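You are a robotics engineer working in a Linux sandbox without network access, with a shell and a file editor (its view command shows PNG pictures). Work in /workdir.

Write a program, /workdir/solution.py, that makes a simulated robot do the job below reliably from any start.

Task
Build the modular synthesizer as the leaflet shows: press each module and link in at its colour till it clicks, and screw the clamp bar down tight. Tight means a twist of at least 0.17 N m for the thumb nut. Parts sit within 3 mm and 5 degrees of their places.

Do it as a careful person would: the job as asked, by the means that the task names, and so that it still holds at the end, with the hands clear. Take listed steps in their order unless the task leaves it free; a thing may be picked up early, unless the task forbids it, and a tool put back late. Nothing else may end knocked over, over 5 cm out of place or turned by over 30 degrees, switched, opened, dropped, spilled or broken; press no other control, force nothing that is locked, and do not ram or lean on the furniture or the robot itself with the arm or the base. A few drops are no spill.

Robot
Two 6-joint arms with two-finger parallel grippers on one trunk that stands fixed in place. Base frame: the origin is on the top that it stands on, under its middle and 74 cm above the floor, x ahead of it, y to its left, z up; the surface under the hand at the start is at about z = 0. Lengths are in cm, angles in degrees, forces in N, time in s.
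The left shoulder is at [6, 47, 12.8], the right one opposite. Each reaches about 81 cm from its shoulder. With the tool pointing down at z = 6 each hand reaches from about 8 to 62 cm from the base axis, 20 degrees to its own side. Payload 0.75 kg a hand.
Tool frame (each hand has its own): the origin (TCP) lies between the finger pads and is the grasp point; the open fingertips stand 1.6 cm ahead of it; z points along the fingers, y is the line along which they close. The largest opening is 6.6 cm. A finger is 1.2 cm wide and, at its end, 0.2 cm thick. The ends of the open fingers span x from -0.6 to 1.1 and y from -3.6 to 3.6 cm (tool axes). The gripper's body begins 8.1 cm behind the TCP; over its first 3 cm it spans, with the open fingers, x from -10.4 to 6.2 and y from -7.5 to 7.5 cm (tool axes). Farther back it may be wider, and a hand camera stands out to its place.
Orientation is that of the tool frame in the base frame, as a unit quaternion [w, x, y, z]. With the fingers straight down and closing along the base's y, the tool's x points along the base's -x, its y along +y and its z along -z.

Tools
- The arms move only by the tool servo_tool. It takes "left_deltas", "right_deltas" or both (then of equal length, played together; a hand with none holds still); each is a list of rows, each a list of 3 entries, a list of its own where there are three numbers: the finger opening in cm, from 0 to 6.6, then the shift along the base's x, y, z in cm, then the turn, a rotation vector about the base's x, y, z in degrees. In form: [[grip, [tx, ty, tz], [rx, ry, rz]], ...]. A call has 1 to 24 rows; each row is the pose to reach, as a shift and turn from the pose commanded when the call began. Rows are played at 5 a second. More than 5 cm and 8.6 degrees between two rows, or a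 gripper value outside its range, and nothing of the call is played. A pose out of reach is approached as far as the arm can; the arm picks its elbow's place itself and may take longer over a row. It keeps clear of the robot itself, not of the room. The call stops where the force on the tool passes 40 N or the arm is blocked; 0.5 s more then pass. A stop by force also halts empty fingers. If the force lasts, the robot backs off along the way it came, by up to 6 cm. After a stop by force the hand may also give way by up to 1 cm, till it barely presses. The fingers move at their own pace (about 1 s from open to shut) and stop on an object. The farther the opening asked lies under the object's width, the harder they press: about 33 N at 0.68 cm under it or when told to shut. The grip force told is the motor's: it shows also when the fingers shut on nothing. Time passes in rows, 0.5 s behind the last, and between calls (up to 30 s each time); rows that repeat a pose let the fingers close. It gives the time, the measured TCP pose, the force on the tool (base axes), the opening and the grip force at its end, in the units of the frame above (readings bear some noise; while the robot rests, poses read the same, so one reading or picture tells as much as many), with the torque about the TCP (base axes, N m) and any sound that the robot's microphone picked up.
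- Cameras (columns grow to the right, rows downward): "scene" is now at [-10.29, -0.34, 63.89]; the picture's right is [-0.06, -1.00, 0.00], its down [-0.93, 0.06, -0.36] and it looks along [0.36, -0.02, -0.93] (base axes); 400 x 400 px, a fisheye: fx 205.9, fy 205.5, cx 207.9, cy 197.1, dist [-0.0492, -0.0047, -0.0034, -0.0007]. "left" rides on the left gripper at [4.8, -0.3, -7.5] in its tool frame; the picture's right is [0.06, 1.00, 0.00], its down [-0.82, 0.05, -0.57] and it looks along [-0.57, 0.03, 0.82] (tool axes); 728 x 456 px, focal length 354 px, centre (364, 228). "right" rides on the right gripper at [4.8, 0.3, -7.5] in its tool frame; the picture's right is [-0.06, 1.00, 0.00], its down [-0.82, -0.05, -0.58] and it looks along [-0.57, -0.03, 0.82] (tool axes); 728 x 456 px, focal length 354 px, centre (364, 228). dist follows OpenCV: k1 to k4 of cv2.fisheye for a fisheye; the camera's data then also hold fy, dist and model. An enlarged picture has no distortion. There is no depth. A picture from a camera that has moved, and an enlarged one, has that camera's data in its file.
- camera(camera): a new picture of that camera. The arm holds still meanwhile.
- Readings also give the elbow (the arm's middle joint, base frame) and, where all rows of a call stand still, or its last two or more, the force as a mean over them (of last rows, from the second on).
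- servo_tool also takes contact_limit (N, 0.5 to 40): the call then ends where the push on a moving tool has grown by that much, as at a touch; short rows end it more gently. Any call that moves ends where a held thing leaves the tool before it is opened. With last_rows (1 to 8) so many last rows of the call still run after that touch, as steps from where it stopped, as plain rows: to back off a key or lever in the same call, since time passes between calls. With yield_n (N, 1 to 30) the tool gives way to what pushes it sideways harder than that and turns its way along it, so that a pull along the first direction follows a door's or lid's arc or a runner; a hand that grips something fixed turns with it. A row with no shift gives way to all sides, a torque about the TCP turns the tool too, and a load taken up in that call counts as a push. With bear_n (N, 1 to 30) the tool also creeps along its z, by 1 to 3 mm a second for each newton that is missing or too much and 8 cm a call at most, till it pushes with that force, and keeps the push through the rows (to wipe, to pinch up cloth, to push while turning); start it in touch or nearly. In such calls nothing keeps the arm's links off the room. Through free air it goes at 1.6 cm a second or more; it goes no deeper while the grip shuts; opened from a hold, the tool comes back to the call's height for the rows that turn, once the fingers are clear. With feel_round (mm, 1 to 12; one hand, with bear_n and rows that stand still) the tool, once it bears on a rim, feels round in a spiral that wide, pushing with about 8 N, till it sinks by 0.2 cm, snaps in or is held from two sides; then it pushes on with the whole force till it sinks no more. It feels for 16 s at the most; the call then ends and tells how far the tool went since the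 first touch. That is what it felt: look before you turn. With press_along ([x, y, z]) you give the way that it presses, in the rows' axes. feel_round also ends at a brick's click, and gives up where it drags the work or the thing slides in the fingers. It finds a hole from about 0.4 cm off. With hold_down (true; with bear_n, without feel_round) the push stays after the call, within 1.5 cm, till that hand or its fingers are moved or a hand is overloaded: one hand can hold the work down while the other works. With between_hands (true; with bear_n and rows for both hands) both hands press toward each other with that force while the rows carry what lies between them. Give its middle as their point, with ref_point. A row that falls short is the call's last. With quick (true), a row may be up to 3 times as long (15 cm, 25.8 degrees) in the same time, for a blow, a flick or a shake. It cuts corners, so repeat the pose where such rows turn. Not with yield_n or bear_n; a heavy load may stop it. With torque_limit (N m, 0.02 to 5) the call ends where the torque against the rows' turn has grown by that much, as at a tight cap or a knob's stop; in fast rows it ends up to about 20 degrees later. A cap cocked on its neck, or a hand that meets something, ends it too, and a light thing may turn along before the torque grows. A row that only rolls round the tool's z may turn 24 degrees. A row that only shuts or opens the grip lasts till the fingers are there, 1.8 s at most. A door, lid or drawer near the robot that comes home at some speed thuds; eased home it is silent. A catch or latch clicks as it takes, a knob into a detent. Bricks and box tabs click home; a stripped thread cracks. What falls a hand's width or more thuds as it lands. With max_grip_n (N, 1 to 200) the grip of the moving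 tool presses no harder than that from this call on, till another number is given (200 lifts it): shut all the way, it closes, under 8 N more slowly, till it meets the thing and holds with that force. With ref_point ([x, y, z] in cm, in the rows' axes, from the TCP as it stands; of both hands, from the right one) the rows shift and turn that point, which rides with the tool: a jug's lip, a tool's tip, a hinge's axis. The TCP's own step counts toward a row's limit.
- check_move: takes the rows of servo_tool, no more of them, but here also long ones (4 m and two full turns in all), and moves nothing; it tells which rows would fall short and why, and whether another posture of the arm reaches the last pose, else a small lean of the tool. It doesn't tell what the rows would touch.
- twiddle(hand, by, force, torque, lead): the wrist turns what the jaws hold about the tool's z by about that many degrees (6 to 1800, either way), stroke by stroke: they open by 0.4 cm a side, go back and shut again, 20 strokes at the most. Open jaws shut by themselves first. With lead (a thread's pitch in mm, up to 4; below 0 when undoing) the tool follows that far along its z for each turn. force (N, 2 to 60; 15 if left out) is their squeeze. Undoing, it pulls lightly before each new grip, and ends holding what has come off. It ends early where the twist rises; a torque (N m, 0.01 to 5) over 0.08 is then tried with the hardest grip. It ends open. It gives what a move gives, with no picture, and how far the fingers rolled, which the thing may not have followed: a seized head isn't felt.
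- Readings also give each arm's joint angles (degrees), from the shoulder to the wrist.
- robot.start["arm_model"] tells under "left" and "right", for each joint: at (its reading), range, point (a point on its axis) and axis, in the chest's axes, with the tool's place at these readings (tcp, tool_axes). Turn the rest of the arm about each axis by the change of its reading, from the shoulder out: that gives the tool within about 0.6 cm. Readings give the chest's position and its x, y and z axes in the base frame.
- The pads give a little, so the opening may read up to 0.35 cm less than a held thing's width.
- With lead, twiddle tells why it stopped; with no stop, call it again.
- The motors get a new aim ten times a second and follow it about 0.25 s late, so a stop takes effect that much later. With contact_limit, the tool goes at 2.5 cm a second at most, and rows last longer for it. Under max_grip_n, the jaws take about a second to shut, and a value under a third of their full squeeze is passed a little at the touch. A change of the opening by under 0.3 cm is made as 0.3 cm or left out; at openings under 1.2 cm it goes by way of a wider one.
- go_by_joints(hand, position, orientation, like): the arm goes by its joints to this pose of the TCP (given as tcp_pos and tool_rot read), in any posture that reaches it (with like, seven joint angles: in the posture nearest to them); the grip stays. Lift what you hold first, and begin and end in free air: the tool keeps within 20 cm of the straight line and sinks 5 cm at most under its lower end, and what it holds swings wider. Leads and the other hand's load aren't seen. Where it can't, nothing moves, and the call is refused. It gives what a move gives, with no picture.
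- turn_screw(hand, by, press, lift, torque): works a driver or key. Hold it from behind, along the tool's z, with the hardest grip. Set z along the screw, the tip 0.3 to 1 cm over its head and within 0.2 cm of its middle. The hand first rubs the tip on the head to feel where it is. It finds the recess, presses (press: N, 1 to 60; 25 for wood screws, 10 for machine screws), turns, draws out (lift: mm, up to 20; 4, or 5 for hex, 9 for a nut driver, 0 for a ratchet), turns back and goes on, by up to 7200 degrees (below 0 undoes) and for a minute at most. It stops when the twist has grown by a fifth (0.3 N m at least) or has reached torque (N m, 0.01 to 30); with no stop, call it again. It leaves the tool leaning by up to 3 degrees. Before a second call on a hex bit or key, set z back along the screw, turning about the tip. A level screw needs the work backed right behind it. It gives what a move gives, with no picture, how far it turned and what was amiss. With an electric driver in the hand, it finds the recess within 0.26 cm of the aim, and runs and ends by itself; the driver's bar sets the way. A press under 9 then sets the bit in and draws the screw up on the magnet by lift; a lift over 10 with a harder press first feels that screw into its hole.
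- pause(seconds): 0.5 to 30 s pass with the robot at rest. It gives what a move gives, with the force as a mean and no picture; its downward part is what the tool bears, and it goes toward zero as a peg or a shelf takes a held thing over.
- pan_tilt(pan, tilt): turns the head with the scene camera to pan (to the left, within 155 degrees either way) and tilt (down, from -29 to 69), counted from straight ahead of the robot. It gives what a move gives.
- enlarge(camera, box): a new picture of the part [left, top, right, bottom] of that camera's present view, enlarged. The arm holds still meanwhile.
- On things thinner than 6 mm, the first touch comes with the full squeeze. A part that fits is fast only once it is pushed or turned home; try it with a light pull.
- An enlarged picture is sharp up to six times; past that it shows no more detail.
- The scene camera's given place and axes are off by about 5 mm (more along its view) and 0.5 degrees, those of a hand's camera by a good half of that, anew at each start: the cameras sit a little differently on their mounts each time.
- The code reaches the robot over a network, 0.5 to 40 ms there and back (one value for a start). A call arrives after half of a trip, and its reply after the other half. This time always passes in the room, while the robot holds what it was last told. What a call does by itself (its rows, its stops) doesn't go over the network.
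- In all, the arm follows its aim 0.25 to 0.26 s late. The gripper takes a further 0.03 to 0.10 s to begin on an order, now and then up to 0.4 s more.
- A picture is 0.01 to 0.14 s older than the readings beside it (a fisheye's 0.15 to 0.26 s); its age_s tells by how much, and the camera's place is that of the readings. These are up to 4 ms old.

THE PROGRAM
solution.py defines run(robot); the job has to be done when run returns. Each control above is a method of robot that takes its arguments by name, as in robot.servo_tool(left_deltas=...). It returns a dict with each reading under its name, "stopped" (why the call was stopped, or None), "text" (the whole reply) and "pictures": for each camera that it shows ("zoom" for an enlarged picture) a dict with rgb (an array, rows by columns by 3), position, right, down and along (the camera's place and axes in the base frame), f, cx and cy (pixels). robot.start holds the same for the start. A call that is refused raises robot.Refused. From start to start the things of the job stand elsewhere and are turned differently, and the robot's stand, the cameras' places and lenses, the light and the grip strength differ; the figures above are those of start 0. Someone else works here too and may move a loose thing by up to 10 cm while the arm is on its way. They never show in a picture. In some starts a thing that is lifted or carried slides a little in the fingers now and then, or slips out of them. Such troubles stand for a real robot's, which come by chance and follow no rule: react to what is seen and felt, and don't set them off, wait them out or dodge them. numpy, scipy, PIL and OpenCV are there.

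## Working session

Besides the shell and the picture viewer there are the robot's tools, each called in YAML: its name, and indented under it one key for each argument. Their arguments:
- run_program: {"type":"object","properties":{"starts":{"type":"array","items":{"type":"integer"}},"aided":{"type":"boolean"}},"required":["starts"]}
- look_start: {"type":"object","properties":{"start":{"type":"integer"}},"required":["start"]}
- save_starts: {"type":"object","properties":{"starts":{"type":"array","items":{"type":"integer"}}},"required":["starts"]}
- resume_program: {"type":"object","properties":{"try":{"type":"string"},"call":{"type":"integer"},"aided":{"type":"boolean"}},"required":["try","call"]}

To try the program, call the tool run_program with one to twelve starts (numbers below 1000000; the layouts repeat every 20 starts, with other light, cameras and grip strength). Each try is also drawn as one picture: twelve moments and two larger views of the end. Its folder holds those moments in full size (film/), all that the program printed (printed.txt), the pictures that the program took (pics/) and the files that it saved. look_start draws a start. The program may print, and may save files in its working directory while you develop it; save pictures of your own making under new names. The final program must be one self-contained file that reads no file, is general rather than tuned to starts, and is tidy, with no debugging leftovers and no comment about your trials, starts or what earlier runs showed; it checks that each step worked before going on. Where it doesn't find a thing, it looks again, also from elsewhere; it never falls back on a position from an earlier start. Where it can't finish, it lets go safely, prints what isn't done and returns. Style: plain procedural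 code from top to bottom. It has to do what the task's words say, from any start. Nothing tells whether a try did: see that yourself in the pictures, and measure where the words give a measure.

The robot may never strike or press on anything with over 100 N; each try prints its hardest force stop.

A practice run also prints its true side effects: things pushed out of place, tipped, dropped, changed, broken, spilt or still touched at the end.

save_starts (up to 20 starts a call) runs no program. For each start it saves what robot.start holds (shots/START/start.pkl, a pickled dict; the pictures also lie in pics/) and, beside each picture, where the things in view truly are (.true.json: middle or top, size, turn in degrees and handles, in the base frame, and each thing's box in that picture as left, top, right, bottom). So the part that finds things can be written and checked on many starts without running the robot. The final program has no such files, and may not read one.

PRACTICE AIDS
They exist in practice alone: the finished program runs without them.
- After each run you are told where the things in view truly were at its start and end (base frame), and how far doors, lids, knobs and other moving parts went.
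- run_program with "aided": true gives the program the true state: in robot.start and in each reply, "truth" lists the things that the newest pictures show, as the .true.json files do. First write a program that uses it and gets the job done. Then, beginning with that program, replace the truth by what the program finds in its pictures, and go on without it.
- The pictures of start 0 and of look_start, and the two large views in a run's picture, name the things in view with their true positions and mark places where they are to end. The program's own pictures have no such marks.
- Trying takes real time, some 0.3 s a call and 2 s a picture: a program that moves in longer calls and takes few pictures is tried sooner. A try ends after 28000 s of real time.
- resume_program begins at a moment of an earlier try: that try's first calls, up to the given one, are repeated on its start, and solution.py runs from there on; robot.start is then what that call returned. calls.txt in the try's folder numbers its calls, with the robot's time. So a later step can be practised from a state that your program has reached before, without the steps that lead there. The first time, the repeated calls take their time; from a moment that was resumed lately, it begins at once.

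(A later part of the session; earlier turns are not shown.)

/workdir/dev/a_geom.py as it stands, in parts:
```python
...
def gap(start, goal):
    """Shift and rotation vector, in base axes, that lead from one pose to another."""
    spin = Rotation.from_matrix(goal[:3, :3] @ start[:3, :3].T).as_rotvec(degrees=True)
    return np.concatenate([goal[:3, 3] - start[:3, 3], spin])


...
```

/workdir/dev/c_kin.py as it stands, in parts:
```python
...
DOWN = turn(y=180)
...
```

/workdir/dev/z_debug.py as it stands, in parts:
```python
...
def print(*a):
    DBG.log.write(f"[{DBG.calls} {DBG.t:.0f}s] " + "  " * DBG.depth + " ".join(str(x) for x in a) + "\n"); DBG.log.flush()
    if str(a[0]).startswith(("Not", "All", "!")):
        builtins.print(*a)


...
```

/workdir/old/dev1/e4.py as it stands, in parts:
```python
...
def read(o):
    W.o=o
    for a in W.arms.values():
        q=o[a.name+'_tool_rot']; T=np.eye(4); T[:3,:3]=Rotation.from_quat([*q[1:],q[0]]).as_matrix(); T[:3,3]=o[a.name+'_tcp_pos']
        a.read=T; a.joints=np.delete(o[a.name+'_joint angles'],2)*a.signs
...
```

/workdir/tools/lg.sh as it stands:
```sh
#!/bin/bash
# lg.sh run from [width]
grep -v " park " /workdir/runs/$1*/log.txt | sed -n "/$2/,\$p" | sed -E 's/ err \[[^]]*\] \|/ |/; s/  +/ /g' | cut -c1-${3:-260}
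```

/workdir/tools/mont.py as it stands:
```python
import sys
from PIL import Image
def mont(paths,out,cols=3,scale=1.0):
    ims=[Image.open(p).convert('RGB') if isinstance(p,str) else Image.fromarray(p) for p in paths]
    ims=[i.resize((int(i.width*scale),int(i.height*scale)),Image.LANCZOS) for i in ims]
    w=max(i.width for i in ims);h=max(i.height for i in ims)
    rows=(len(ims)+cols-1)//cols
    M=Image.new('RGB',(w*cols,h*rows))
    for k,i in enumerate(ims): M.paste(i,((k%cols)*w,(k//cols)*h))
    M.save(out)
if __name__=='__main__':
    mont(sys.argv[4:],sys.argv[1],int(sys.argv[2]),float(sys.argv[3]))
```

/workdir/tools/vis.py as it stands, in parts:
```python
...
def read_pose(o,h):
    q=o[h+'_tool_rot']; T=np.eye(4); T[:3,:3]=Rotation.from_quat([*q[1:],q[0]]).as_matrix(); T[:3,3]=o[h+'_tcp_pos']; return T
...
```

```bash
cd /workdir && cat dev/h_handle.py dev/i_job.py dev/z_debug.py
```

```text
# ---------------------------------------------------------------- picking up and putting down


def sight(world, arm, thing):
    """Look, and make sure that the hand's load is still in it and that a thing is where it was."""
    look(world, arm, thing)
    if arm.load and not (holding(arm) and seen_well(arm.load)):
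        raise Mishap("it has slipped in the fingers")
    if thing and thing.sighted > 25 and thing.match < 0.35:
        raise Mishap(f"the {thing.name} isn't where it was")


def holding(arm):
    return arm.hold.width - 0.45 < arm.width < arm.hold.width + 0.3


def home_in(world, arm, thing, goal):
    """Bring the tool to goal(), a pose that depends on what the camera sees, till a look confirms it."""
    for _ in range(4):
        sight(world, arm, thing)
        if off_by(arm, goal()) < 0.15:
            return
        settle(world, arm, goal())


def pick(world, part, move):
    arm, part.pose = move.arm, move.start
    arm.hold = move.hold
    call_up(world, arm)
    fingers(world, arm, arm.hold.width + SIDE_ROOM)
    before = arm.hold.pose @ shift(z=-STAND_OFF)
    travel(world, arm, part.pose @ before)
    home_in(world, arm, part, lambda: part.pose @ before)
    straight(world, arm, part.pose @ arm.hold.pose @ shift(z=-0.5))
    settle(world, arm, part.pose @ arm.hold.pose, 0.1, 3)
    fingers(world, arm, 0)
    if not holding(arm):
        raise Mishap("the fingers missed it")
    arm.load, arm.carried = part, centred(inverse(arm.pose) @ part.pose, arm.hold)
    straight(world, arm, shift(z=LIFT[part.kind]) @ arm.pose)
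    sight(world, arm, None)


def centred(carried, hold):
    """Closing fingers turn a part square to their pads and push it to the middle."""
    due = inverse(hold.pose)
    step = gap(due, carried) * (1, 0, 1, 0, 1, 0)
    return moved(due, step)


def let_go(world, arm):
    """Open the fingers just enough and draw them away."""
    fingers(world, arm, arm.width + LET_GO_ROOM + 0.15, touching=True)
    arm.load = None
    straight(world, arm, arm.pose @ shift(z=-STAND_OFF))


def put(world, part, arm, base, place, sink):
    """Set a part down at a place given in the frame of a base thing, and let go of it."""
    def tool(height):
        return shift(z=height) @ base.pose @ place @ inverse(arm.carried)

    watched = base if base is world.case else None
    travel(world, arm, tool(LIFT[part.kind] + 2))
    home_in(world, arm, watched, lambda: tool(LIFT[part.kind]))
    settle(world, arm, tool(HOVER[part.kind]))
    home_in(world, arm, watched, lambda: tool(HOVER[part.kind]))
    high = lower(world, arm, tool(0), HOVER[part.kind], -sink)
    print("put", part.name, "high", round(high, 2), arm.force)
    if part.kind == "nut" and watched:
        return screw(world, part, arm)
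    let_go(world, arm)
    part.pose = base.pose @ place @ shift(z=0)


def carry(world, part, seat):
    """Bring a part to just above its seat, by way of other places where it has to be taken anew."""
    place, barred = shift(z=LET_GO[part.kind]) @ seat, []
    for _ in range(6):
        locate(world, part)
        moves = plan(world, part, world.case.pose @ place, barred)
        if not moves:
            raise Mishap("no hand can take it as it lies")
        move = moves[0]
        pick(world, part, move)
        if len(moves) == 1:
            return put(world, part, move.arm, world.case, inverse(world.case.pose) @ move.end, 0.5)
        put(world, part, move.arm, world.table, move.end, 0.5)
    raise Mishap("it keeps lying awkwardly")


def upright_over(world, point, yaws, skin, arms):
    """The easiest arm and tool pose with the fingertips pointing down on a point of the case."""
    options = []
    for arm, yaw in itertools.product(arms, yaws):
        place = shift(*point) @ turn(z=yaw) @ DOWN @ shift(-0.3, 0, -1.6)
        tool = world.case.pose @ place
        tight = room(standing(world), arm, shift(z=0.5) @ tool, skin)
        cost = max(strain(joints_for(arm, shift(z=z) @ tool), 2) for z in (0, 3)) + size(arm.pose[:3, 3] - tool[:3, 3]) / 100
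        options.append((cost + (tight < 0.1) * (5 - tight), arm, place))
    cost, arm, place = min(options, key=lambda entry: entry[0])
    if not np.isfinite(cost):
        raise Mishap("neither hand can stand over it")
    return arm, place


def press(world, part):
    """Push a part home with the shut fingertips."""
    top = apply(part.seat, (0, 0, part.shape.high[2]))
    arm, place = upright_over(world, top + (0, 0, LET_GO[part.kind]), range(0, 360, 90), hand_skin(0), world.arms)
    call_up(world, arm)
    fingers(world, arm, 0)
    travel(world, arm, shift(z=2.5) @ world.case.pose @ place)
    home_in(world, arm, world.case, lambda: shift(z=2.0) @ world.case.pose @ place)
    clicks, tool = world.clicks, world.case.pose @ place
    print("touch at", lower(world, arm, tool, 2.0, -LET_GO[part.kind] - 0.5), arm.force)
    for force in list(range(6, 33, 3)) + [32]:
        stop = bear_down(world, arm, tool, force)
        print("press", force, gap(tool, arm.pose)[:3].round(2), arm.force, world.clicks - clicks, stop)
        if stop or world.clicks > clicks:
            break
    straight(world, arm, shift(z=2.0) @ world.case.pose @ place)
    part.pose = world.case.pose @ part.seat
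    sight(world, arm, part)
    print("after press", gap(world.case.pose @ part.seat, part.pose).round(2), part.match)


def turning_range(world, arm, tool):
    """The widest span of the last joint's angle over which the hand stands clear at a nut."""
    things, skin, now = standing(world, arm.load), hand_skin(3.5), joints_for(arm, tool)[5]
    angles = np.arange(LOW[5] + 4, HIGH[5] - 4, 10)
    clear = [room(things, arm, tool @ turn(z=angle - now), skin) > 0.0 for angle in angles]
    runs = [[angle for angle, _ in run] for free, run in itertools.groupby(zip(angles, clear), lambda entry: entry[1]) if free]
    if not runs:
        raise Mishap("there is no room to turn it")
    widest = max(runs, key=len)
    return widest[0], widest[-1]


def screw(world, part, arm):
    def tool(height):
        """The hand on the stud's axis, at the wrist's present angle."""
        nut = world.case.pose @ part.seat @ shift(z=height)
        pose = nut @ arm.hold.pose
        return pose @ turn(z=arm.aim[5] - joints_for(arm, pose)[5])

    def roll(angle, **options):
        return play(world, arm, divide(arm, [arm.aim, np.append(arm.aim[:5], angle)], 3.0), **options)

    height = (inverse(world.case.pose @ part.seat) @ part.pose)[2, 3]
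    first, last = turning_range(world, arm, tool(height))
    print("range", first, last, "height", height, arm.aim)
    straight(world, arm, shift(z=0.3) @ pose_at(arm, arm.aim), touching=True)
    for stroke in range(14):
        stop = None
        while arm.aim[5] < last - 1 and not stop:
            stop = roll(min(arm.aim[5] + 60, last), touching=True, torque_limit=0.1)
            print("  roll", arm.aim[5].round(1), (arm.aim - arm.joints), "z", arm.pose[2, 3].round(2), "F", arm.force, "T", arm.torque, arm.width, stop and stop[:70])
        while stop and arm.aim[5] < last - 1:
            play(world, arm, [arm.aim + np.eye(6)[5] * 3] * 3, touching=True)
            print("  creep", arm.aim[5].round(1), (arm.aim - arm.joints), "F", arm.force, "T", arm.torque, arm.width)
            if abs(arm.torque[2]) > (0.45 if "left" in part.name else 1.5):
                break
        fingers(world, arm, 3.4)
        part.pose, arm.load = part.pose if arm.load else world.case.pose @ part.seat @ shift(z=height), None
        look(world, arm, part)
        height = (inverse(world.case.pose @ part.seat) @ part.pose)[2, 3]
        print("nut at", gap(world.case.pose @ part.seat, part.pose)[:3], [(t["centre"], t.get("turn"), t.get("yaw")) for t in DBG.truth.get("thumb nut", [])], [t["centre"] for t in DBG.truth["synthesizer case"]])
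        if stop:
            break
        roll(first)
        home_in(world, arm, world.case, lambda: tool(height))
        fingers(world, arm, 0, touching=True)
    straight(world, arm, shift(z=3) @ arm.pose)


def recover(world):
    for arm in world.arms:
        if arm.load:
            let_go(world, arm)

# ---------------------------------------------------------------- the job


def connect(robot):
    """The robot, the things that stand fixed and the parts, whose places aren't known yet."""
    world = SimpleNamespace(robot=robot, arms=[], clutter=[], clicks=0, head=SimpleNamespace(tint=np.ones(3)))
    for name in ("left", "right"):
        shoulder = np.add(robot.start["chest position"], robot.start["arm_model"][name]["point"][1])
        world.arms.append(SimpleNamespace(name=name, shoulder=shoulder, errors=np.zeros(9), doubt=np.diag(ERRORS_AT_START ** 2),
                                          way=np.zeros(6), grip=OPEN, load=None, tint=np.ones(3)))
    take(world, robot.start)
    for arm in world.arms:
        arm.aim = arm.looked_at = arm.joints
        arm.mount = inverse(arm.pose) @ camera_pose(robot.start["pictures"][arm.name])
    world.table = new_thing("table", "table", [("table", block((-15, 62), both(72), (-20, 0)))], np.eye(4))
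    world.stand = new_thing("stand", "stand", stand_solids(), np.eye(4))
    world.board = new_thing("board", "board", board_solids())
    world.leaflet = new_thing("leaflet", "leaflet", leaflet_solids())
    world.case = new_thing("case", "case", case_solids())
    world.parts = [world.case]
    seats = ([(f"{colour} module", "module", module_solids(colour), shift((bay - 1.5) * PITCH))
              for bay, colour in enumerate(MODULES)]
             + [("clamp bar", "bar", bar_solids(), shift(0, STUD_Y, PANEL))]
             + [(f"{side} thumb nut", "nut", nut_solids(), shift(x, STUD_Y, PANEL + BAR_HEIGHT))
                for side, x in zip(("left", "right"), both(STUD_X))]
             + [(f"{colour} link", "link", link_solids(colour), shift((1 - place) * PITCH, JACK_ROW, JACK_TOP))
                for place, colour in enumerate(LINKS)])
    for name, kind, solids, seat in seats:
        world.parts.append(new_thing(name, kind, solids))
        world.parts[-1].seat = seat
    return world


def get_bearings(world):
    """Find everything from the head, then let each hand learn where it truly is."""
    for arm in world.arms:
        play(world, arm, divide(arm, [arm.joints, np.clip(arm.joints + (0, -14, 10, 0, 0, 0), LOW, HIGH)], 3.0))
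    aim_head(world, 0, 62)
    view = survey(world)
    if not find_board(world, view):
        raise Mishap("the board can't be found")
    for kinds in (("case",), ("bar",), ("module",), ("link", "nut")):
        if "link" in kinds:
            find_clutter(world, view)
        for part in sorted(world.parts, key=lambda part: "white" in part.name):
            if part.kind in kinds and not find_part(world, view, part):
                find_part(world, view, part, True)
    for arm in world.arms:
        for x in (9, 6, 13):
            call_up(world, arm)
            travel(world, arm, shift(x, 0.47 * arm.shoulder[1], 18) @ DOWN)
            if find_mount(world, arm):
                break
        for distance, skip in ((30, 0), (22, 3)):
            look_at(world, middle(world.case) + 2 * UP, distance, skip, [arm])


def merge(world, part):
    """From now on a fitted part counts as one with the case."""
    case, part.fitted = world.case, True
    case.solids = case.solids + [(colour, apply(part.seat, corners)) for colour, corners in part.solids if colour != "tin"]
    case.shape = shape(case.solids)


def run(robot):
    world = connect(robot)
    get_bearings(world)
    for part in world.parts[1:]:
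        for attempt in range(3):
            try:
                carry(world, part, part.seat)
                if part.kind in ("module", "link"):
                    press(world, part)
                break
            except Mishap:
                if any(arm.load for arm in world.arms):
                    raise
                recover(world)
        merge(world, part)
    for arm in world.arms:
        park(world, arm)
    look_at(world, middle(world.case), 25)


# ================================================================ DEV ONLY
import time, traceback, pickle, builtins, functools
np.set_printoptions(precision=2, suppress=True, linewidth=200)
DBG = SimpleNamespace(calls=0, log=None, truth={}, world=None, t=0, depth=0, looks=0, shown=[])


def print(*a):
    DBG.log.write(f"[{DBG.calls} {DBG.t:.0f}s] " + "  " * DBG.depth + " ".join(str(x) for x in a) + "\n"); DBG.log.flush()
    if str(a[0]).startswith(("Not", "All", "!")):
        builtins.print(*a)


class Spy:
    def __init__(self, robot):
        self.r, self.start, self.Refused = robot, robot.start, robot.Refused

    def __getattr__(self, name):
        def call(**k):
            o = getattr(self.r, name)(**k)
            DBG.calls += 1; DBG.t = o.get("time_s", DBG.t)
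            for t in o.get("truth") or []:
                DBG.truth.setdefault(t["name"], {})
            if o.get("truth"):
                for n in {t["name"] for t in o["truth"]}:
                    DBG.truth[n] = [t for t in o["truth"] if t["name"] == n]
            odd = [l for l in o.get("text", "").split("\n") if not l.startswith(("left_", "right_", "time_s", "chest", "head pan", "truth"))]
            DBG.odd = [l for l in odd if l.strip() and 'joints allow' not in l] if name == "servo_tool" else ""
            if name not in ("camera", "enlarge") and (o.get("stopped") or name == "twiddle" or any(w in o.get("text", "") for w in ("heard", "felt", "sank"))):
                print("   reply", name, [l for l in odd if "joints allow" not in l])
            return o
        return call


def truth_note(thing):
    key = {"case": "synthesizer case"}.get(thing.name, "nut" if thing.kind == "nut" else thing.name.split()[0] + (" shorting" if thing.kind == "link" else " "))
    found = [t for n, ts in DBG.truth.items() if key in n for t in ts]
    if not found or thing.kind not in MIDDLES:
        return ""
    t = min(found, key=lambda t: size(middle(thing) - t["centre"]))
    return f"err {middle(thing) - t['centre']} tilt {angle(thing.pose[:3, 2], UP):.0f}/{t['tilt']}"


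def overlay(view, things, name):
    im = view.rgb.clip(0, 255).astype(np.uint8)
    for u in outline(view, things, [t for t in things if t.kind in MIDDLES or t.kind == "board"], 4).pixels:
        x, y = np.round(u).astype(int); im[y, x] = (0, 255, 255); im[min(y + 1, len(im) - 1), x] = (0, 255, 255)
    cv2.putText(im, name, (4, 16), cv2.FONT_HERSHEY_SIMPLEX, 0.55, (255, 255, 0), 2)
    cv2.imwrite(name + ".jpg", im[..., ::-1], [cv2.IMWRITE_JPEG_QUALITY, 90])


def traced(name, after=None):
    f = globals()[name]
    def g(*a, **k):
        if not after:
            print(name, *[getattr(x, "name", "") for x in a]); DBG.depth += 1
        try:
            r = f(*a, **k)
        except Mishap as e:
            if not after: print("MISHAP", e)
            raise
        finally:
            if not after: DBG.depth -= 1
        if after: after(r, *a, **k)
        return r
    globals()[name] = g


def after_look(view, world, arm, *a, **k):
    riders, view.riders = view.riders, view.riders[:1]
    things = standing(world) + [arm.load] * bool(arm.load)
    overlay(view, things, f"L{DBG.calls:04d}")
    view.riders = riders
    print("look", arm.name, view.good, "err", arm.errors, "|", "; ".join(f"{t.name} {t.sighted}/{t.match:.2f}" + (" " + truth_note(t) if DBG.truth else "") for t in things if t.kind in MIDDLES and t.sighted >= 12),
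          *(("| carried", gap(inverse(arm.hold.pose), arm.carried), f"w {arm.width} like {arm.load.likeness:.2f}") if arm.load else ()))


def after_plan(m, world, part, *a, **k):
    print("plan", m and " > ".join(f"{x.arm.name[0]} w{x.hold.width} l{x.hold.lean} ({angle(-(x.start @ x.hold.pose)[:3, 2], UP):.0f}/{angle(-(x.end @ x.hold.pose)[:3, 2], UP):.0f}) from {x.start[:3, 3]} t{angle(x.start[:3, 2], UP):.0f} to {x.end[:3, 3]}" for x in m))


for name in "get_bearings survey carry locate inspect pick put press let_go screw fit_part recover check_all find_case park".split():
    if name in globals(): traced(name)
traced("look", after_look); traced("plan", after_plan)
traced("find_mount", lambda r, w, a: print("mount", a.name, r, a.mount[:3, 3]))
traced("connect", lambda w, r: setattr(DBG, "world", w))
traced("find_part", lambda r, w, v, p, *a: print("find", p.name, r, r and (middle(p), round(angle(p.pose[:3, 2], UP)), truth_note(p))))
traced("hunt", lambda r, w, v, p, *a: v.body is w.head or print("hunt", p.name, round(r), middle(p), "tilt", round(angle(p.pose[:3, 2], UP)), f"{p.sighted}/{p.match:.2f}/{p.likeness:.2f}"))
traced("settle", lambda r, w, a, g, *x, **k: off_by(a, g) > 0.12 and print("settle left", gap(a.pose, g), a.force))
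real_play = play


def play(world, arm, path, *a, **k):
    before = arm.joints
    r = real_play(world, arm, path, *a, **k)
    DBG.moves.write(f"[{DBG.calls}] {arm.name[0]} n{len(path)} q {arm.joints} want {path[-1] - before} left {path[-1] - arm.joints} = {gap(forward(arm, arm.joints), forward(arm, path[-1]))} F {arm.force} w {arm.width} {r or ''} {DBG.odd}\n"); DBG.moves.flush()
    return r


real_run = run


def run(robot):
    DBG.log, DBG.moves = open("log.txt", "w"), open("moves.txt", "w"); t0 = time.process_time()
    try:
        real_run(Spy(robot))
    except Exception:
        print("!", ''.join(l for l in traceback.format_exc().splitlines(True) if l.startswith(('  File','<run','Val','Typ','Ind','Key','Att','Nam','Ref','num','Zer')) and ', in g' not in l).replace('File "solution.py", line','')[-500:])
    print("! calls", DBG.calls, "cpu", round(time.process_time() - t0))
```

```bash
cd /workdir && tools/lg.sh 015 "carry.*clamp bar" 190 | grep -vE "look|press [0-9]|roll|creep" | head -120
```

```text
[274 318s] carry clamp bar 
[274 318s] locate clamp bar
[274 318s] inspect clamp bar
[277 322s] plan r w1.4 l-15 (15/15) from [ 20.84 -17.55 2.04] t1 to [39.13 3.13 5.74]
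[277 322s] pick clamp bar 
[293 344s] put clamp bar right case 
[309 360s] put clamp bar high 1.05 [-0.6 2.5 1.7]
[309 360s] let_go right
[311 362s] carry left thumb nut 
[311 362s] locate left thumb nut
[311 362s] inspect left thumb nut
[320 382s] hunt left thumb nut 24 [15.16 2.23 0.97] tilt 1 54/0.93/0.72
[320 382s] plan l w2.5 l0 (1/0) from [15.15 2.26 0.08] t1 to [39.21 12.04 7.19]
[320 382s] pick left thumb nut 
[325 392s] MISHAP the left thumb nut isn't where it was
[325 392s] MISHAP the left thumb nut isn't where it was
[325 392s] recover 
[325 392s] carry left thumb nut 
[325 392s] locate left thumb nut
[325 392s] inspect left thumb nut
[328 394s] hunt left thumb nut 0 [14.42 1.53 0.88] tilt 0 55/0.00/0.00
[330 398s] hunt left thumb nut 0 [14.32 1.41 0.9 ] tilt 0 53/0.00/0.00
[330 398s] survey 
[339 407s] find left thumb nut True (array([ 9.4 , -1.99, 1.01]), 1, 'err [-0. 0.11 0.21] tilt 1/0')
[339 407s] inspect left thumb nut
[344 418s] hunt left thumb nut 35 [ 9.45 -1.95 0.94] tilt 2 54/0.96/0.98
[344 418s] plan l w2.5 l0 (1/0) from [ 9.47 -1.95 0.07] t1 to [39.26 11.93 7.17]
[344 418s] pick left thumb nut 
[358 444s] put left thumb nut left case 
[377 464s] put left thumb nut high -0.22 [ 4.4 -4.5 10.5]
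[377 464s] screw left thumb nut left
[377 464s] range -25.0 155.0 height 0.48284566454971944 [-49.43 27.92 77.24 4.99 74.58 38.72]
[382 472s] nut at [-0.11 0.02 1.43] [([13.4, 9.1, 0.8], None, -69.0), ([38.8, 12.0, 7.8], None, 112.0)] [[33.2, 3.0, 4.5]]
[396 495s] nut at [0.12 0.01 1.43] [([13.4, 9.1, 0.8], None, -69.0), ([38.8, 12.0, 7.8], None, 112.0)] [[33.2, 3.0, 4.5]]
[409 516s] nut at [ 0.13 -0.02 1.43] [([13.4, 9.1, 0.8], None, -69.0), ([38.8, 12.0, 7.8], None, 112.0)] [[33.2, 3.0, 4.5]]
[419 533s] reply servo_tool ['stopped in row 10 (left hand): the held thing left the tool; the commanded pose is now the measured one']
[463 582s] nut at [ 0.22 -0.02 1.13] [([13.4, 9.1, 0.8], None, -69.0), ([38.6, 12.2, 7.8], None, 61.0)] [[33.1, 3.0, 4.5]]
[464 583s] carry right thumb nut 
[464 583s] locate right thumb nut
[464 583s] inspect right thumb nut
[467 588s] hunt right thumb nut 28 [13.49 9.12 1.07] tilt 1 51/0.92/0.88
[467 588s] plan r w2.5 l0 (2/0) from [13.49 9.08 0.2 ] t2 to [39.13 -5.95 7.19]
[467 588s] pick right thumb nut 
[488 620s] put right thumb nut right case 
[499 632s] put right thumb nut high 0.69 [ 3.4 3.9 12.4]
[499 632s] screw right thumb nut right
[499 632s] range -165.0 155.0 height 1.3842772245555848 [ 51.31 36.07 62.21 0.67 80.52 140.01]
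[503 636s] nut at [-0.24 -0.21 1.43] [([34.2, -9.9, 2.2], None, -95.0)] [[33.1, 3.0, 4.5]]
[524 674s] nut at [-0.02 0.02 1.42] [([34.2, -9.9, 2.2], None, -95.0)] [[33.1, 3.0, 4.5]]
[543 710s] nut at [-0.03 0.03 1.42] [([34.2, -9.9, 2.2], None, -95.0)] [[33.1, 3.0, 4.5]]
[562 746s] nut at [-0.01 0.01 1.42] [([34.2, -9.9, 2.2], None, -95.0)] [[33.1, 3.0, 4.5]]
[581 782s] nut at [-0.04 -0.01 1.41] [([34.2, -9.9, 2.2], None, -95.0)] [[33.1, 3.0, 4.5]]
[600 819s] nut at [-0.01 0.02 1.41] [([34.2, -9.9, 2.2], None, -95.0)] [[33.1, 3.0, 4.5]]
[612 839s] settle left [-0.13 -0.15 -0.19 -0.31 0.6 -0.03] [6.6 7.1 2.9]
[624 861s] nut at [-0.03 0.01 1.41] [([34.2, -9.9, 2.2], None, -95.0)] [[33.1, 3.0, 4.5]]
[644 898s] nut at [-0.02 -0. 1.41] [([34.2, -9.9, 2.2], None, -95.0)] [[33.1, 3.0, 4.5]]
[663 935s] nut at [-0.01 0.01 1.41] [([34.2, -9.9, 2.2], None, -95.0)] [[33.1, 3.0, 4.5]]
[683 974s] nut at [-0.03 0.01 1.41] [([34.2, -9.9, 2.2], None, -95.0)] [[33.1, 3.0, 4.5]]
[695 994s] settle left [-0.04 -0.19 -0.3 -0.47 0.26 -0.04] [ 9.6 11.2 1.6]
[712 1020s] nut at [-0.01 -0. 1.41] [([34.2, -9.9, 2.2], None, -95.0)] [[33.1, 3.0, 4.5]]
[732 1058s] nut at [-0.03 -0.01 1.4 ] [([34.2, -9.9, 2.2], None, -95.0)] [[33.1, 3.0, 4.5]]
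[750 1094s] nut at [-0.02 0.02 1.4 ] [([34.2, -9.9, 2.2], None, -95.0)] [[33.1, 3.0, 4.5]]
[769 1130s] nut at [-0.03 0.01 1.4 ] [([34.2, -9.9, 2.2], None, -95.0)] [[33.1, 3.0, 4.5]]
[780 1148s] carry blue link 
[780 1148s] locate blue link
[780 1148s] inspect blue link
[787 1164s] hunt blue link 40 [19.2 27.1 1.78] tilt 90 61/0.98/0.96
[787 1164s] plan l w3.0 l58 (32/58) from [19.43 26.44 1.79] t90 to [28.6 -0.74 6.77]
[787 1164s] pick blue link 
[801 1179s] put blue link left case 
[818 1199s] put blue link high -0.2 [-0.3 -0.3 3.7]
[818 1199s] let_go left
[820 1202s] press blue link
[839 1222s] touch at -0.3348638688655452 [ 0.3 -3.8 16. ]
[842 1225s] reply servo_tool ['heard: snap']
[844 1226s] after press [-0.01 0. 0. 0.68 -0.61 -0.41] 1.0
[844 1226s] carry yellow link 
[844 1226s] locate yellow link
[844 1226s] inspect yellow link
[847 1231s] hunt yellow link 36 [12.82 15.54 0.57] tilt 87 66/0.85/0.98
[847 1231s] plan l w3.0 l58 (29/58) from [13.47 15.29 0.54] t87 to [28.45 2.85 6.79]
[847 1231s] pick yellow link 
[860 1249s] settle left [-0.13 0.11 0.07 -0.01 -0.08 -0.01] [-1. 3.2 -3.3]
[863 1252s] put yellow link left case 
[876 1268s] put yellow link high -0.23 [ 0.3 -1.1 4.8]
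[876 1268s] let_go left
[878 1270s] press yellow link
[893 1287s] touch at 0.5746679902702887 [ 0.5 -1.2 3.3]
[898 1291s] reply servo_tool ['heard: snap']
[900 1293s] after press [-0.01 0.01 0.06 0.04 0.1 0.17] 1.0
[900 1293s] carry red link 
[900 1293s] locate red link
[900 1293s] inspect red link
[903 1298s] hunt red link 40 [ 7.65 21.3 0.53] tilt 90 65/0.97/0.93
[903 1298s] plan l w3.0 l58 (32/58) from [ 8.3 21.61 0.58] t90 to [28.44 6.62 6.8 ]
[903 1298s] pick red link 
[915 1311s] put red link left case 
[932 1331s] put red link high 0.32 [-0.7 2.3 10.2]
[932 1331s] let_go left
[933 1332s] reply servo_tool ['heard: thud']
[934 1334s] press red link
[951 1356s] touch at -0.7782852124780799 [ 0.5 -0.5 3. ]
[961 1365s] reply servo_tool ['stops so far: 1, the hardest at 42 N', 'stopped in row 2 (left hand): the force on the tool passed its limit at 42 N (the readings are from after the stop); th
[963 1367s] after press [ 0.01 -0.03 -0. -0.03 -0.01 -0.11] 0.16666666666666666
[971 1384s] ! calls 971 cpu 65
```

```bash
cd /workdir && cat tools/lg.sh; ls runs/015_start2 | grep -v "^L" ; cat runs/015_start2/printed.txt; head -5 runs/015_start2/calls.txt | cut -c1-300; cat tools/vis.py
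```

```text
#!/bin/bash
# lg.sh run from [width]
grep -v " park " /workdir/runs/$1*/log.txt | sed -n "/$2/,\$p" | sed -E 's/ err \[[^]]*\] \|/ |/; s/  +/ /g' | cut -c1-${3:-260}
calls.txt
film
film.png
log.txt
moves.txt
pics
printed.txt
solution.py
! calls 971 cpu 65
1 1.4 s servo_tool
2 2.5 s servo_tool
3 3.7 s pan_tilt
4 4.7 s pause
5 4.7 s camera
import os; os.environ['OMP_NUM_THREADS']='1'; os.environ['OPENBLAS_NUM_THREADS']='1'
import pickle,sys,json,time,copy,glob
sys.path.insert(0,'/workdir/tools')
from mont import mont
for f in ['/workdir/dev/a_geom.py','/workdir/dev/a2_parts.py']+sorted(glob.glob('/workdir/dev/[b-y]_*.py')): exec(open(f).read())
np.set_printoptions(precision=2,suppress=True,linewidth=160)
def cam_pose(p): return camera_pose(p)
def read_pose(o,h):
    q=o[h+'_tool_rot']; T=np.eye(4); T[:3,:3]=Rotation.from_quat([*q[1:],q[0]]).as_matrix(); T[:3,3]=o[h+'_tcp_pos']; return T
def load_pic(f):
    p=json.load(open(f[:-4]+'.json')); p['rgb']=cv2.imread(f)[...,::-1].copy(); return p
def mkview(p,body=None,mount=np.eye(4),tint=np.ones(3)):
    return develop(p,body or SimpleNamespace(pose=cam_pose(p)),mount,tint)
def draw(view,things,wanted=None,scale=1,spacing=4):
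    o=outline(view,things,wanted or things,spacing)
    im=cv2.resize(view.rgb.clip(0,255).astype(np.uint8),None,fx=scale,fy=scale,interpolation=cv2.INTER_CUBIC)
    for u in o.pixels:
        x,y=np.round((u+.5)*scale-.5).astype(int); im[y,x]=(0,255,255); im[min(y+1,len(im)-1),x]=(0,255,255)
    return im
def mkworld(s=0):
    return connect(SimpleNamespace(start=pickle.load(open(f'/workdir/shots/{s}/start.pkl','rb'))))
def truth_of(L,name):
    key={'case':'synthesizer case','board':'board','leaflet':'leaflet'}.get(name,'nut' if 'nut' in name else name.split()[0]+(' shorting' if 'link' in name else ' '))
    return list({tuple(t['centre']):t for l in L for t in (l.get('truth') or []) if key in t['name']}.values())
```

```bash
cd /workdir && sed -n '/^\[37[0-9]\]/p;/^\[38[0-9]\]/p' runs/015_start2/moves.txt | cut -c1-330; grep -E "roll|creep" runs/015_start2/log.txt | head -12 | cut -c1-220
```

```text
[370] l n2 q [-49.11  26.8   75.61   4.52  77.17  39.34] want [-0.06  0.41 -0.14 -0.06  0.16 -0.08] left [-0.04  0.1  -0.03 -0.15  0.01  0.13] = [-0.06 -0.06 -0.07 -0.04  0.16 -0.13] F [-1.7  3.8  1.4] w 2.38  []
[372] l n2 q [-49.25  27.26  75.55   4.83  77.27  39.12] want [-0.32  0.37 -0.06  0.45 -0.13 -0.54] left [-0.19 -0.09 -0.    0.14 -0.23 -0.33] = [-0.02 -0.14  0.08 -0.18 -0.33  0.09] F [-4.5  5.8 -0.4] w 2.38  []
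[373] l n2 q [-49.44  27.38  75.95   5.1   76.55  38.97] want [-0.19  0.05  0.35  0.14 -0.73 -0.34] left [ 0.01 -0.07 -0.06 -0.13 -0.01 -0.19] = [-0.01 -0.05  0.08 -0.19 -0.    0.23] F [-0.7  1.8  0.7] w 2.38  []
[374] l n2 q [-49.4   27.35  76.43   5.02  75.87  38.82] want [ 0.01  0.08  0.29 -0.12 -0.5  -0.21] left [-0.03  0.11 -0.18 -0.04  0.18 -0.06] = [-0.02 -0.04  0.    0.05  0.09  0.05] F [ 1.6 -1.   3.2] w 2.38  []
[375] l n2 q [-49.48  27.52  76.68   5.26  75.47  38.73] want [-0.03  0.26  0.16 -0.04 -0.31 -0.07] left [ 0.05  0.08 -0.1  -0.28  0.09  0.02] = [-0.04 -0.04 -0.03 -0.12  0.26  0.1 ] F [0.4 0.5 3.1] w 2.38  []
[376] l n2 q [-49.42  27.73  76.99   5.28  74.95  38.74] want [ 0.05  0.24  0.24 -0.28 -0.4   0.01] left [-0.01  0.03 -0.08 -0.29  0.12 -0.  ] = [-0.09 -0.06  0.   -0.13  0.26  0.07] F [ 3.1 -2.2  4.3] w 2.38  []
[377] l n2 q [-49.42  27.73  77.     5.28  74.93  38.74] want [-0.01  0.19  0.25 -0.29 -0.37 -0.02] left [-0.01  0.19  0.24 -0.29 -0.35 -0.02] = [-0.09 -0.07 -0.29 -0.13  0.27  0.05] F [ 4.4 -4.5 10.5] w 2.38  []
[378] l n2 q [-49.45  27.65  76.97   5.21  75.61  38.76] want [-0.01  0.03 -0.09 -0.29  0.13 -0.  ] left [ 0.01  0.11 -0.05 -0.23 -0.55 -0.03] = [ 0.08 -0.2  -0.07 -0.53 -0.14  0.05] F [-1.4  2.3 -4.3] w 2.35  []
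[379] l n11 q [-48.72  27.6   76.32   3.59  76.19 100.16] want [ 0.01  0.11 -0.05 -0.23 -0.55 59.97] left [-0.72  0.16  0.6   1.4  -1.12 -1.42] = [-0.03 -0.18 -0.41  0.53 -1.3   0.28] F [-0.6  3.7 -3.4] w 2.35  []
[380] l n10 q [-48.62  28.89  73.28   2.74  79.79 156.39] want [-0.72  0.16  0.6   1.4  -1.12 54.84] left [-0.81 -1.12  3.63  2.25 -4.72 -1.39] = [ 0.06  0.01 -0.86 -0.34 -3.11 -0.25] F [-7.   9.3 -1.5] w 2.35  []
[381] l n3 q [-48.66  28.84  73.34   2.81  79.69 156.45] want [-0.81 -1.12  3.63  2.25 -4.72 -1.39] left [-0.77 -1.08  3.58  2.18 -4.62 -1.45] = [ 0.06  0.03 -0.87 -0.31 -3.   -0.14] F [-6.14  7.71 -1.82] w 3.45  []
[385] l n31 q [-49.24  29.08  73.9    4.25  78.75 -25.4 ] want [  -0.23   -0.32    1.07    0.65   -1.39 -181.45] left [ 0.34 -0.56  0.51 -0.79 -0.45  0.4 ] = [-0.03  0.06  0.19 -0.88  0.29  0.1 ] F [-2.6  4.8  0.7] w 3.45  []
[387] l n2 q [-49.28  27.39  76.54   3.29  75.49 -25.71] want [ 0.58 -2.56  2.95 -1.19 -3.14 -0.  ] left [ 0.62 -0.88  0.31 -0.23  0.13  0.32] = [ 0.23  0.41  0.57 -0.46 -0.11  0.36] F [  8.8 -10.7  -0.5] w 3.45  []
[388] l n2 q [-48.95  27.02  76.59   3.29  75.79 -25.73] want [ 0.62 -0.88  0.31 -0.23  0.13  0.32] left [ 0.29 -0.51  0.25 -0.23 -0.18  0.33] = [ 0.1   0.14  0.29 -0.45 -0.11  0.  ] F [ 6.7 -9.1 -1.2] w 3.45  []
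[389] l n2 q [-48.64  26.67  76.73   3.05  75.53 -25.59] want [ 0.29 -0.51  0.25 -0.23 -0.18  0.33] left [-0.02 -0.16  0.12  0.01  0.09  0.19] = [-0.06  0.05  0.07  0.05  0.03 -0.21] F [ 8.4 -9.3 -0.1] w 3.45  []
[379 468s]         roll 98.7 [-0.72  0.16  0.6   1.4  -1.12 -1.42] z 9.37 F [-0.6  3.7 -3.4] T [ 0.04 -0.16  0.06] 2.35 None
[380 471s]         roll 155.0 [-0.81 -1.12  3.63  2.25 -4.72 -1.39] z 9.85 F [-7.   9.3 -1.5] T [-0.12 -0.04  0.09] 2.35 None
[392 488s]         roll 34.5 [-0.78  0.23  0.8   1.95 -1.74 -1.1 ] z 10.52 F [-3.2  3.2 -1.2] T [ 0.12 -0.03  0.09] 0.0 None
[393 491s]         roll 94.5 [-0.87 -0.88  3.3   1.66 -4.87 -0.89] z 10.88 F [-6.8  6.8 -1.6] T [-0.02  0.01  0.09] 0.0 None
[394 493s]         roll 154.5 [-0.57 -1.66  4.4   0.03 -6.32  0.06] z 10.8 F [-6.6  7.7 -1.3] T [-0.12 -0.02  0.09] 0.0 None
[405 510s]         roll 34.4 [-0.42  0.21 -0.04  1.67 -1.19 -0.99] z 10.16 F [-3.3  3.1 -4. ] T [-0.01 -0.07  0.04] 0.0 None
[406 512s]         roll 94.4 [-0.57 -0.74  2.75  1.77 -4.45 -0.95] z 10.81 F [-6.9  6.4 -1.3] T [-0.02  0.02  0.11] 0.0 None
[407 515s]         roll 154.4 [-0.38 -1.4   3.96  0.13 -5.62 -0.19] z 10.87 F [-0.5  0.8  1.3] T [-0.01  0.06  0.08] 0.0 None
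[419 533s]         roll 28.0 [0. 0. 0. 0. 0. 0.] z 10.3 F [-1.7  0.5 -1.4] T [0.02 0.06 0.09] 0.0 stopped in row 10 (left hand): the held thing left the tool; the comma
[420 534s]         creep 31.0 [-0.    0.03 -0.05  0.    0.06 -0.03] F [ 0.29 -0.62  0.16] T [-0.03  0.07  0.1 ] 0.0
[421 535s]         creep 34.0 [-0.    0.06 -0.09  0.01  0.12 -0.04] F [ 0.96 -1.22  0.21] T [0.03 0.04 0.1 ] 0.0
[422 536s]         creep 37.0 [-0.02  0.02 -0.03  0.02  0.01  0.19] F [ 0.53 -1.02  0.02] T [-0.03  0.03  0.11] 0.0
```

```bash
cd /workdir && ls runs/015_start2/pics | head -8; ls runs/015_start2/film; python3 - <<'E'
import pickle
s=pickle.load(open('shots/2/start.pkl','rb'))
print([k for k in s]); print(s['text'][:3000])
E
```

```text
000_left.json
000_left.png
000_right.json
000_right.png
000_scene.json
000_scene.png
005_scene.json
005_scene.png
00_0s.png
01_59s.png
02_93s.png
03_151s.png
04_235s.png
05_324s.png
06_498s.png
07_648s.png
08_799s.png
09_989s.png
10_1158s.png
11_1384s.png
['stopped', 'text', 'time_s', 'left_tcp_pos', 'left_tool_rot', 'left_contact_force', 'left_ft_torque', 'left_width', 'left_grip_force', 'left_joint angles', 'left_elbow', 'right_tcp_pos', 'right_tool_rot', 'right_contact_force', 'right_ft_torque', 'right_width', 'right_grip_force', 'right_joint angles', 'right_elbow', 'chest position', 'chest axes', 'head pan, tilt', 'pictures', 'arm_model']
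time_s: 0.0
left_tcp_pos: [31.31, 34.95, 28.48]
left_tool_rot: [-0.008, 0.0, 1.0, 0.004]
left_contact_force: [0.1, 0.4, 0.0]
left_ft_torque: [0.0, -0.01, 0.0]
left_width: 6.61
left_grip_force: 0.0
left_joint angles: [25.5, -13.4, 0.0, 93.6, -0.1, 100.9, 25.5]
left_elbow: [5.01, 47.51, 43.4]
right_tcp_pos: [39.48, -47.01, 20.2]
right_tool_rot: [-0.01, -0.002, 1.0, -0.001]
right_contact_force: [-0.7, 0.1, 0.0]
right_ft_torque: [-0.02, -0.04, -0.01]
right_width: 6.61
right_grip_force: 0.0
right_joint angles: [0.0, -3.7, 0.0, 99.3, -0.1, 85.5, -0.2]
right_elbow: [10.0, -47.01, 43.11]
chest position: [0.02, 0.01, 12.8]
chest axes: [[1.0, 0.0, 0.0], [0.0, 1.0, 0.0], [0.0, 0.0, 1.0]]
head pan, tilt: [3.3, 49.0]
```

```bash
cd /workdir && python3 - <<'E'
exec(open('tools/vis.py').read())
for s in range(20):
    st=pickle.load(open(f'shots/{s}/start.pkl','rb'))
    print(s, *[(np.round(st[h+'_tcp_pos'],1), gap(DOWN,read_pose(st,h))[3:].round(1)) for h in ('left','right')])
E
sed -n '/^\[92[89]\]/p;/^\[93[0-4]\]/p' runs/015_start2/moves.txt | cut -c1-250; grep -n "\[9[23][0-9] " runs/015_start2/log.txt | cut -c1-330 | sed -E 's/err \[[^]]*\] \|/|/; s/  +/ /g'
```

```text
0 (array([29.1, 34.8, 28.6]), array([0.5, 0.9, 0. ])) (array([28.7, -1.8, 23.3]), array([-1.1,  0.7,  0.5]))
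1 (array([31.1, 28. , 30.6]), array([ 0.7,  0.9, -0.1])) (array([34.9, -4.4, 23.7]), array([-0.7,  0.5,  0.5]))
2 (array([31.3, 35. , 28.5]), array([0.5, 0.9, 0. ])) (array([ 39.5, -47. ,  20.2]), array([-0.1,  1.1,  0.2]))
3 (array([33.1, 12.4, 27.5]), array([ 1. ,  0.8, -0.3])) (array([ 31.5, -16. ,  28.3]), array([-1. ,  0.8,  0.3]))
4 (array([30.2, 18.5, 26. ]), array([ 0.9,  0.6, -0.1])) (array([33.9, -9.5, 23.5]), array([-1. ,  0.8,  0.6]))
5 (array([33. , 12.5, 23.5]), array([ 1. ,  0.8, -0.2])) (array([ 35. , -22.9,  23.6]), array([-0.7,  0.8,  0.2]))
6 (array([32.8, 30.2, 23.7]), array([0.5, 0.9, 0. ])) (array([34.4, -7.4, 23.4]), array([-1.1,  0.8,  0.5]))
7 (array([30. , 18.9, 26.5]), array([ 0.9,  0.8, -0.2])) (array([34.5, -6.6, 23.4]), array([-1. ,  0.8,  0.6]))
8 (array([32.1, 14.8, 23.6]), array([ 1. ,  0.8, -0.3])) (array([ 31.7, -15.3,  23.6]), array([-0.9,  0.8,  0.3]))
9 (array([33.4, 11.3, 23.5]), array([ 1. ,  0.8, -0.5])) (array([ 32.2, -14.2,  23.5]), array([-1. ,  0.7,  0.3]))
10 (array([30.6, 17.8, 26.3]), array([ 0.9,  0.8, -0.3])) (array([28.5, -3.9, 27. ]), array([-1.1,  0.6,  0.5]))
11 (array([30.6, 33.4, 32.1]), array([0.6, 0.7, 0.1])) (array([28.7, -0.5, 23.4]), array([-0.9,  0.5,  0.6]))
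12 (array([32.7, 13.4, 28. ]), array([ 0.9,  0.7, -0.2])) (array([ 33.3, -11.4,  23.6]), array([-1. ,  0.8,  0.5]))
13 (array([39.5, 36.4, 27.9]), array([0.5, 1.1, 0. ])) (array([28.7, -1.6, 23.6]), array([-0.9,  0.5,  0.6]))
14 (array([42.5, 34.1, 23.6]), array([ 0.3,  1.1, -0.1])) (array([34.8, -5.1, 23.4]), array([-1. ,  0.8,  0.6]))
15 (array([31.7, 27.4, 29.6]), array([ 0.7,  0.9, -0.1])) (array([28.6, -1.9, 23.4]), array([-1.1,  0.7,  0.6]))
16 (array([33.3, 11.8, 26.9]), array([ 1. ,  0.8, -0.2])) (array([ 31.7, -15.4,  23.6]), array([-0.8,  0.8,  0.6]))
17 (array([34. ,  9.1, 23.5]), array([ 1. ,  0.8, -0.3])) (array([ 30.8, -17.1,  23.6]), array([-0.8,  0.8,  0.5]))
18 (array([38.9, 32.6, 23.7]), array([ 0.5,  1. , -0.1])) (array([28.7, -1.6, 23.4]), array([-1.1,  0.7,  0.3]))
19 (array([43.2, 40. , 23.7]), array([0.2, 1.3, 0. ])) (array([34.7, -5.9, 23.4]), array([-1.1,  0.9,  0.5]))
[929] l n2 q [ -86.99   26.5   105.     74.18   70.71 -129.72] want [-0.31  1.07 -0.02  1.43  1.22 -1.85] left [-0.09 -0.38  0.1  -0.34  0.07  0.4 ] = [-0.09  0.08  0.18  0.09  0.19  0.02] F [0.2 1.7 2.7] w 2.9  []
[930] l n2 q [ -87.1    26.7   105.12   74.62   70.89 -130.26] want [-0.09 -0.04  0.18 -0.21 -0.06 -0.03] left [ 0.02 -0.24  0.06 -0.65 -0.24  0.51] = [-0.08  0.09 -0.05  0.19  0.61  0.07] F [-1.3 -0.2  6.6] w 2.9  []
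[931] l n2 q [ -87.21   26.99  105.13   75.04   71.1  -130.61] want [ 0.02  0.11  0.14 -0.51 -0.37  0.08] left [ 0.13 -0.18  0.13 -0.93 -0.59  0.43] = [-0.06  0.13 -0.25  0.13  1.04  0.15] F [-0.8  1.7  8.8] w 2.9  []
[932] l n2 q [ -87.26   27.1   105.06   75.11   71.28 -130.78] want [ 0.13  0.18  0.2  -0.79 -0.72  0.  ] left [ 0.17  0.07  0.27 -0.86 -0.89  0.17] = [-0.05  0.14 -0.54  0.2   1.21  0.05] F [-0.7  2.3 10.2] w 2.9  []
[933] l n3 q [ -87.3    27.09  105.16   74.79   71.65 -130.88] want [ 0.17  0.07  0.27 -0.86 -0.89  0.17] left [ 0.22  0.07  0.17 -0.54 -1.26  0.28] = [-0.02 -0.06 -0.5   0.09  1.21 -0.43] F [-3.9   5.81 11.22] w 3.42  ['heard: thud']
[934] l n4 q [ -90.99   26.13  104.79   71.97   75.08 -129.75] want [-3.83 -1.56 -0.32 -2.77  3.33  0.9 ] left [-0.14 -0.6   0.05  0.05 -0.1  -0.24] = [-0.1  -0.09  0.41 -0.8   0.04 -0.15] F [-0.1 -1.4 -5. ] w 3.6  []
511:[924 1323s] look left True | case 630/0.55 err [ 0.22 -0.16 -1.13] tilt 0/0; red link 65/0.92 err [ 0.15 -0.04 0.19] tilt 1/4 | carried [-0.02 -0. -0.14 -0.22 4.48 -0.2 ] w 2.9 like 0.85
512:[928 1327s] look left True | case 707/0.64 err [ 0.22 -0.15 -1.13] tilt 0/0; red link 63/0.87 err [ 0.18 -0.01 0.2 ] tilt 2/6 | carried [ 0.02 -0. -0.17 -0.3 6.35 -0.22] w 2.9 like 0.83
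513:[932 1331s] put red link high 0.32 [-0.7 2.3 10.2]
514:[932 1331s] let_go left
515:[933 1332s] reply servo_tool ['heard: thud']
516:[934 1334s] press red link
517:[934 1334s] park right
```

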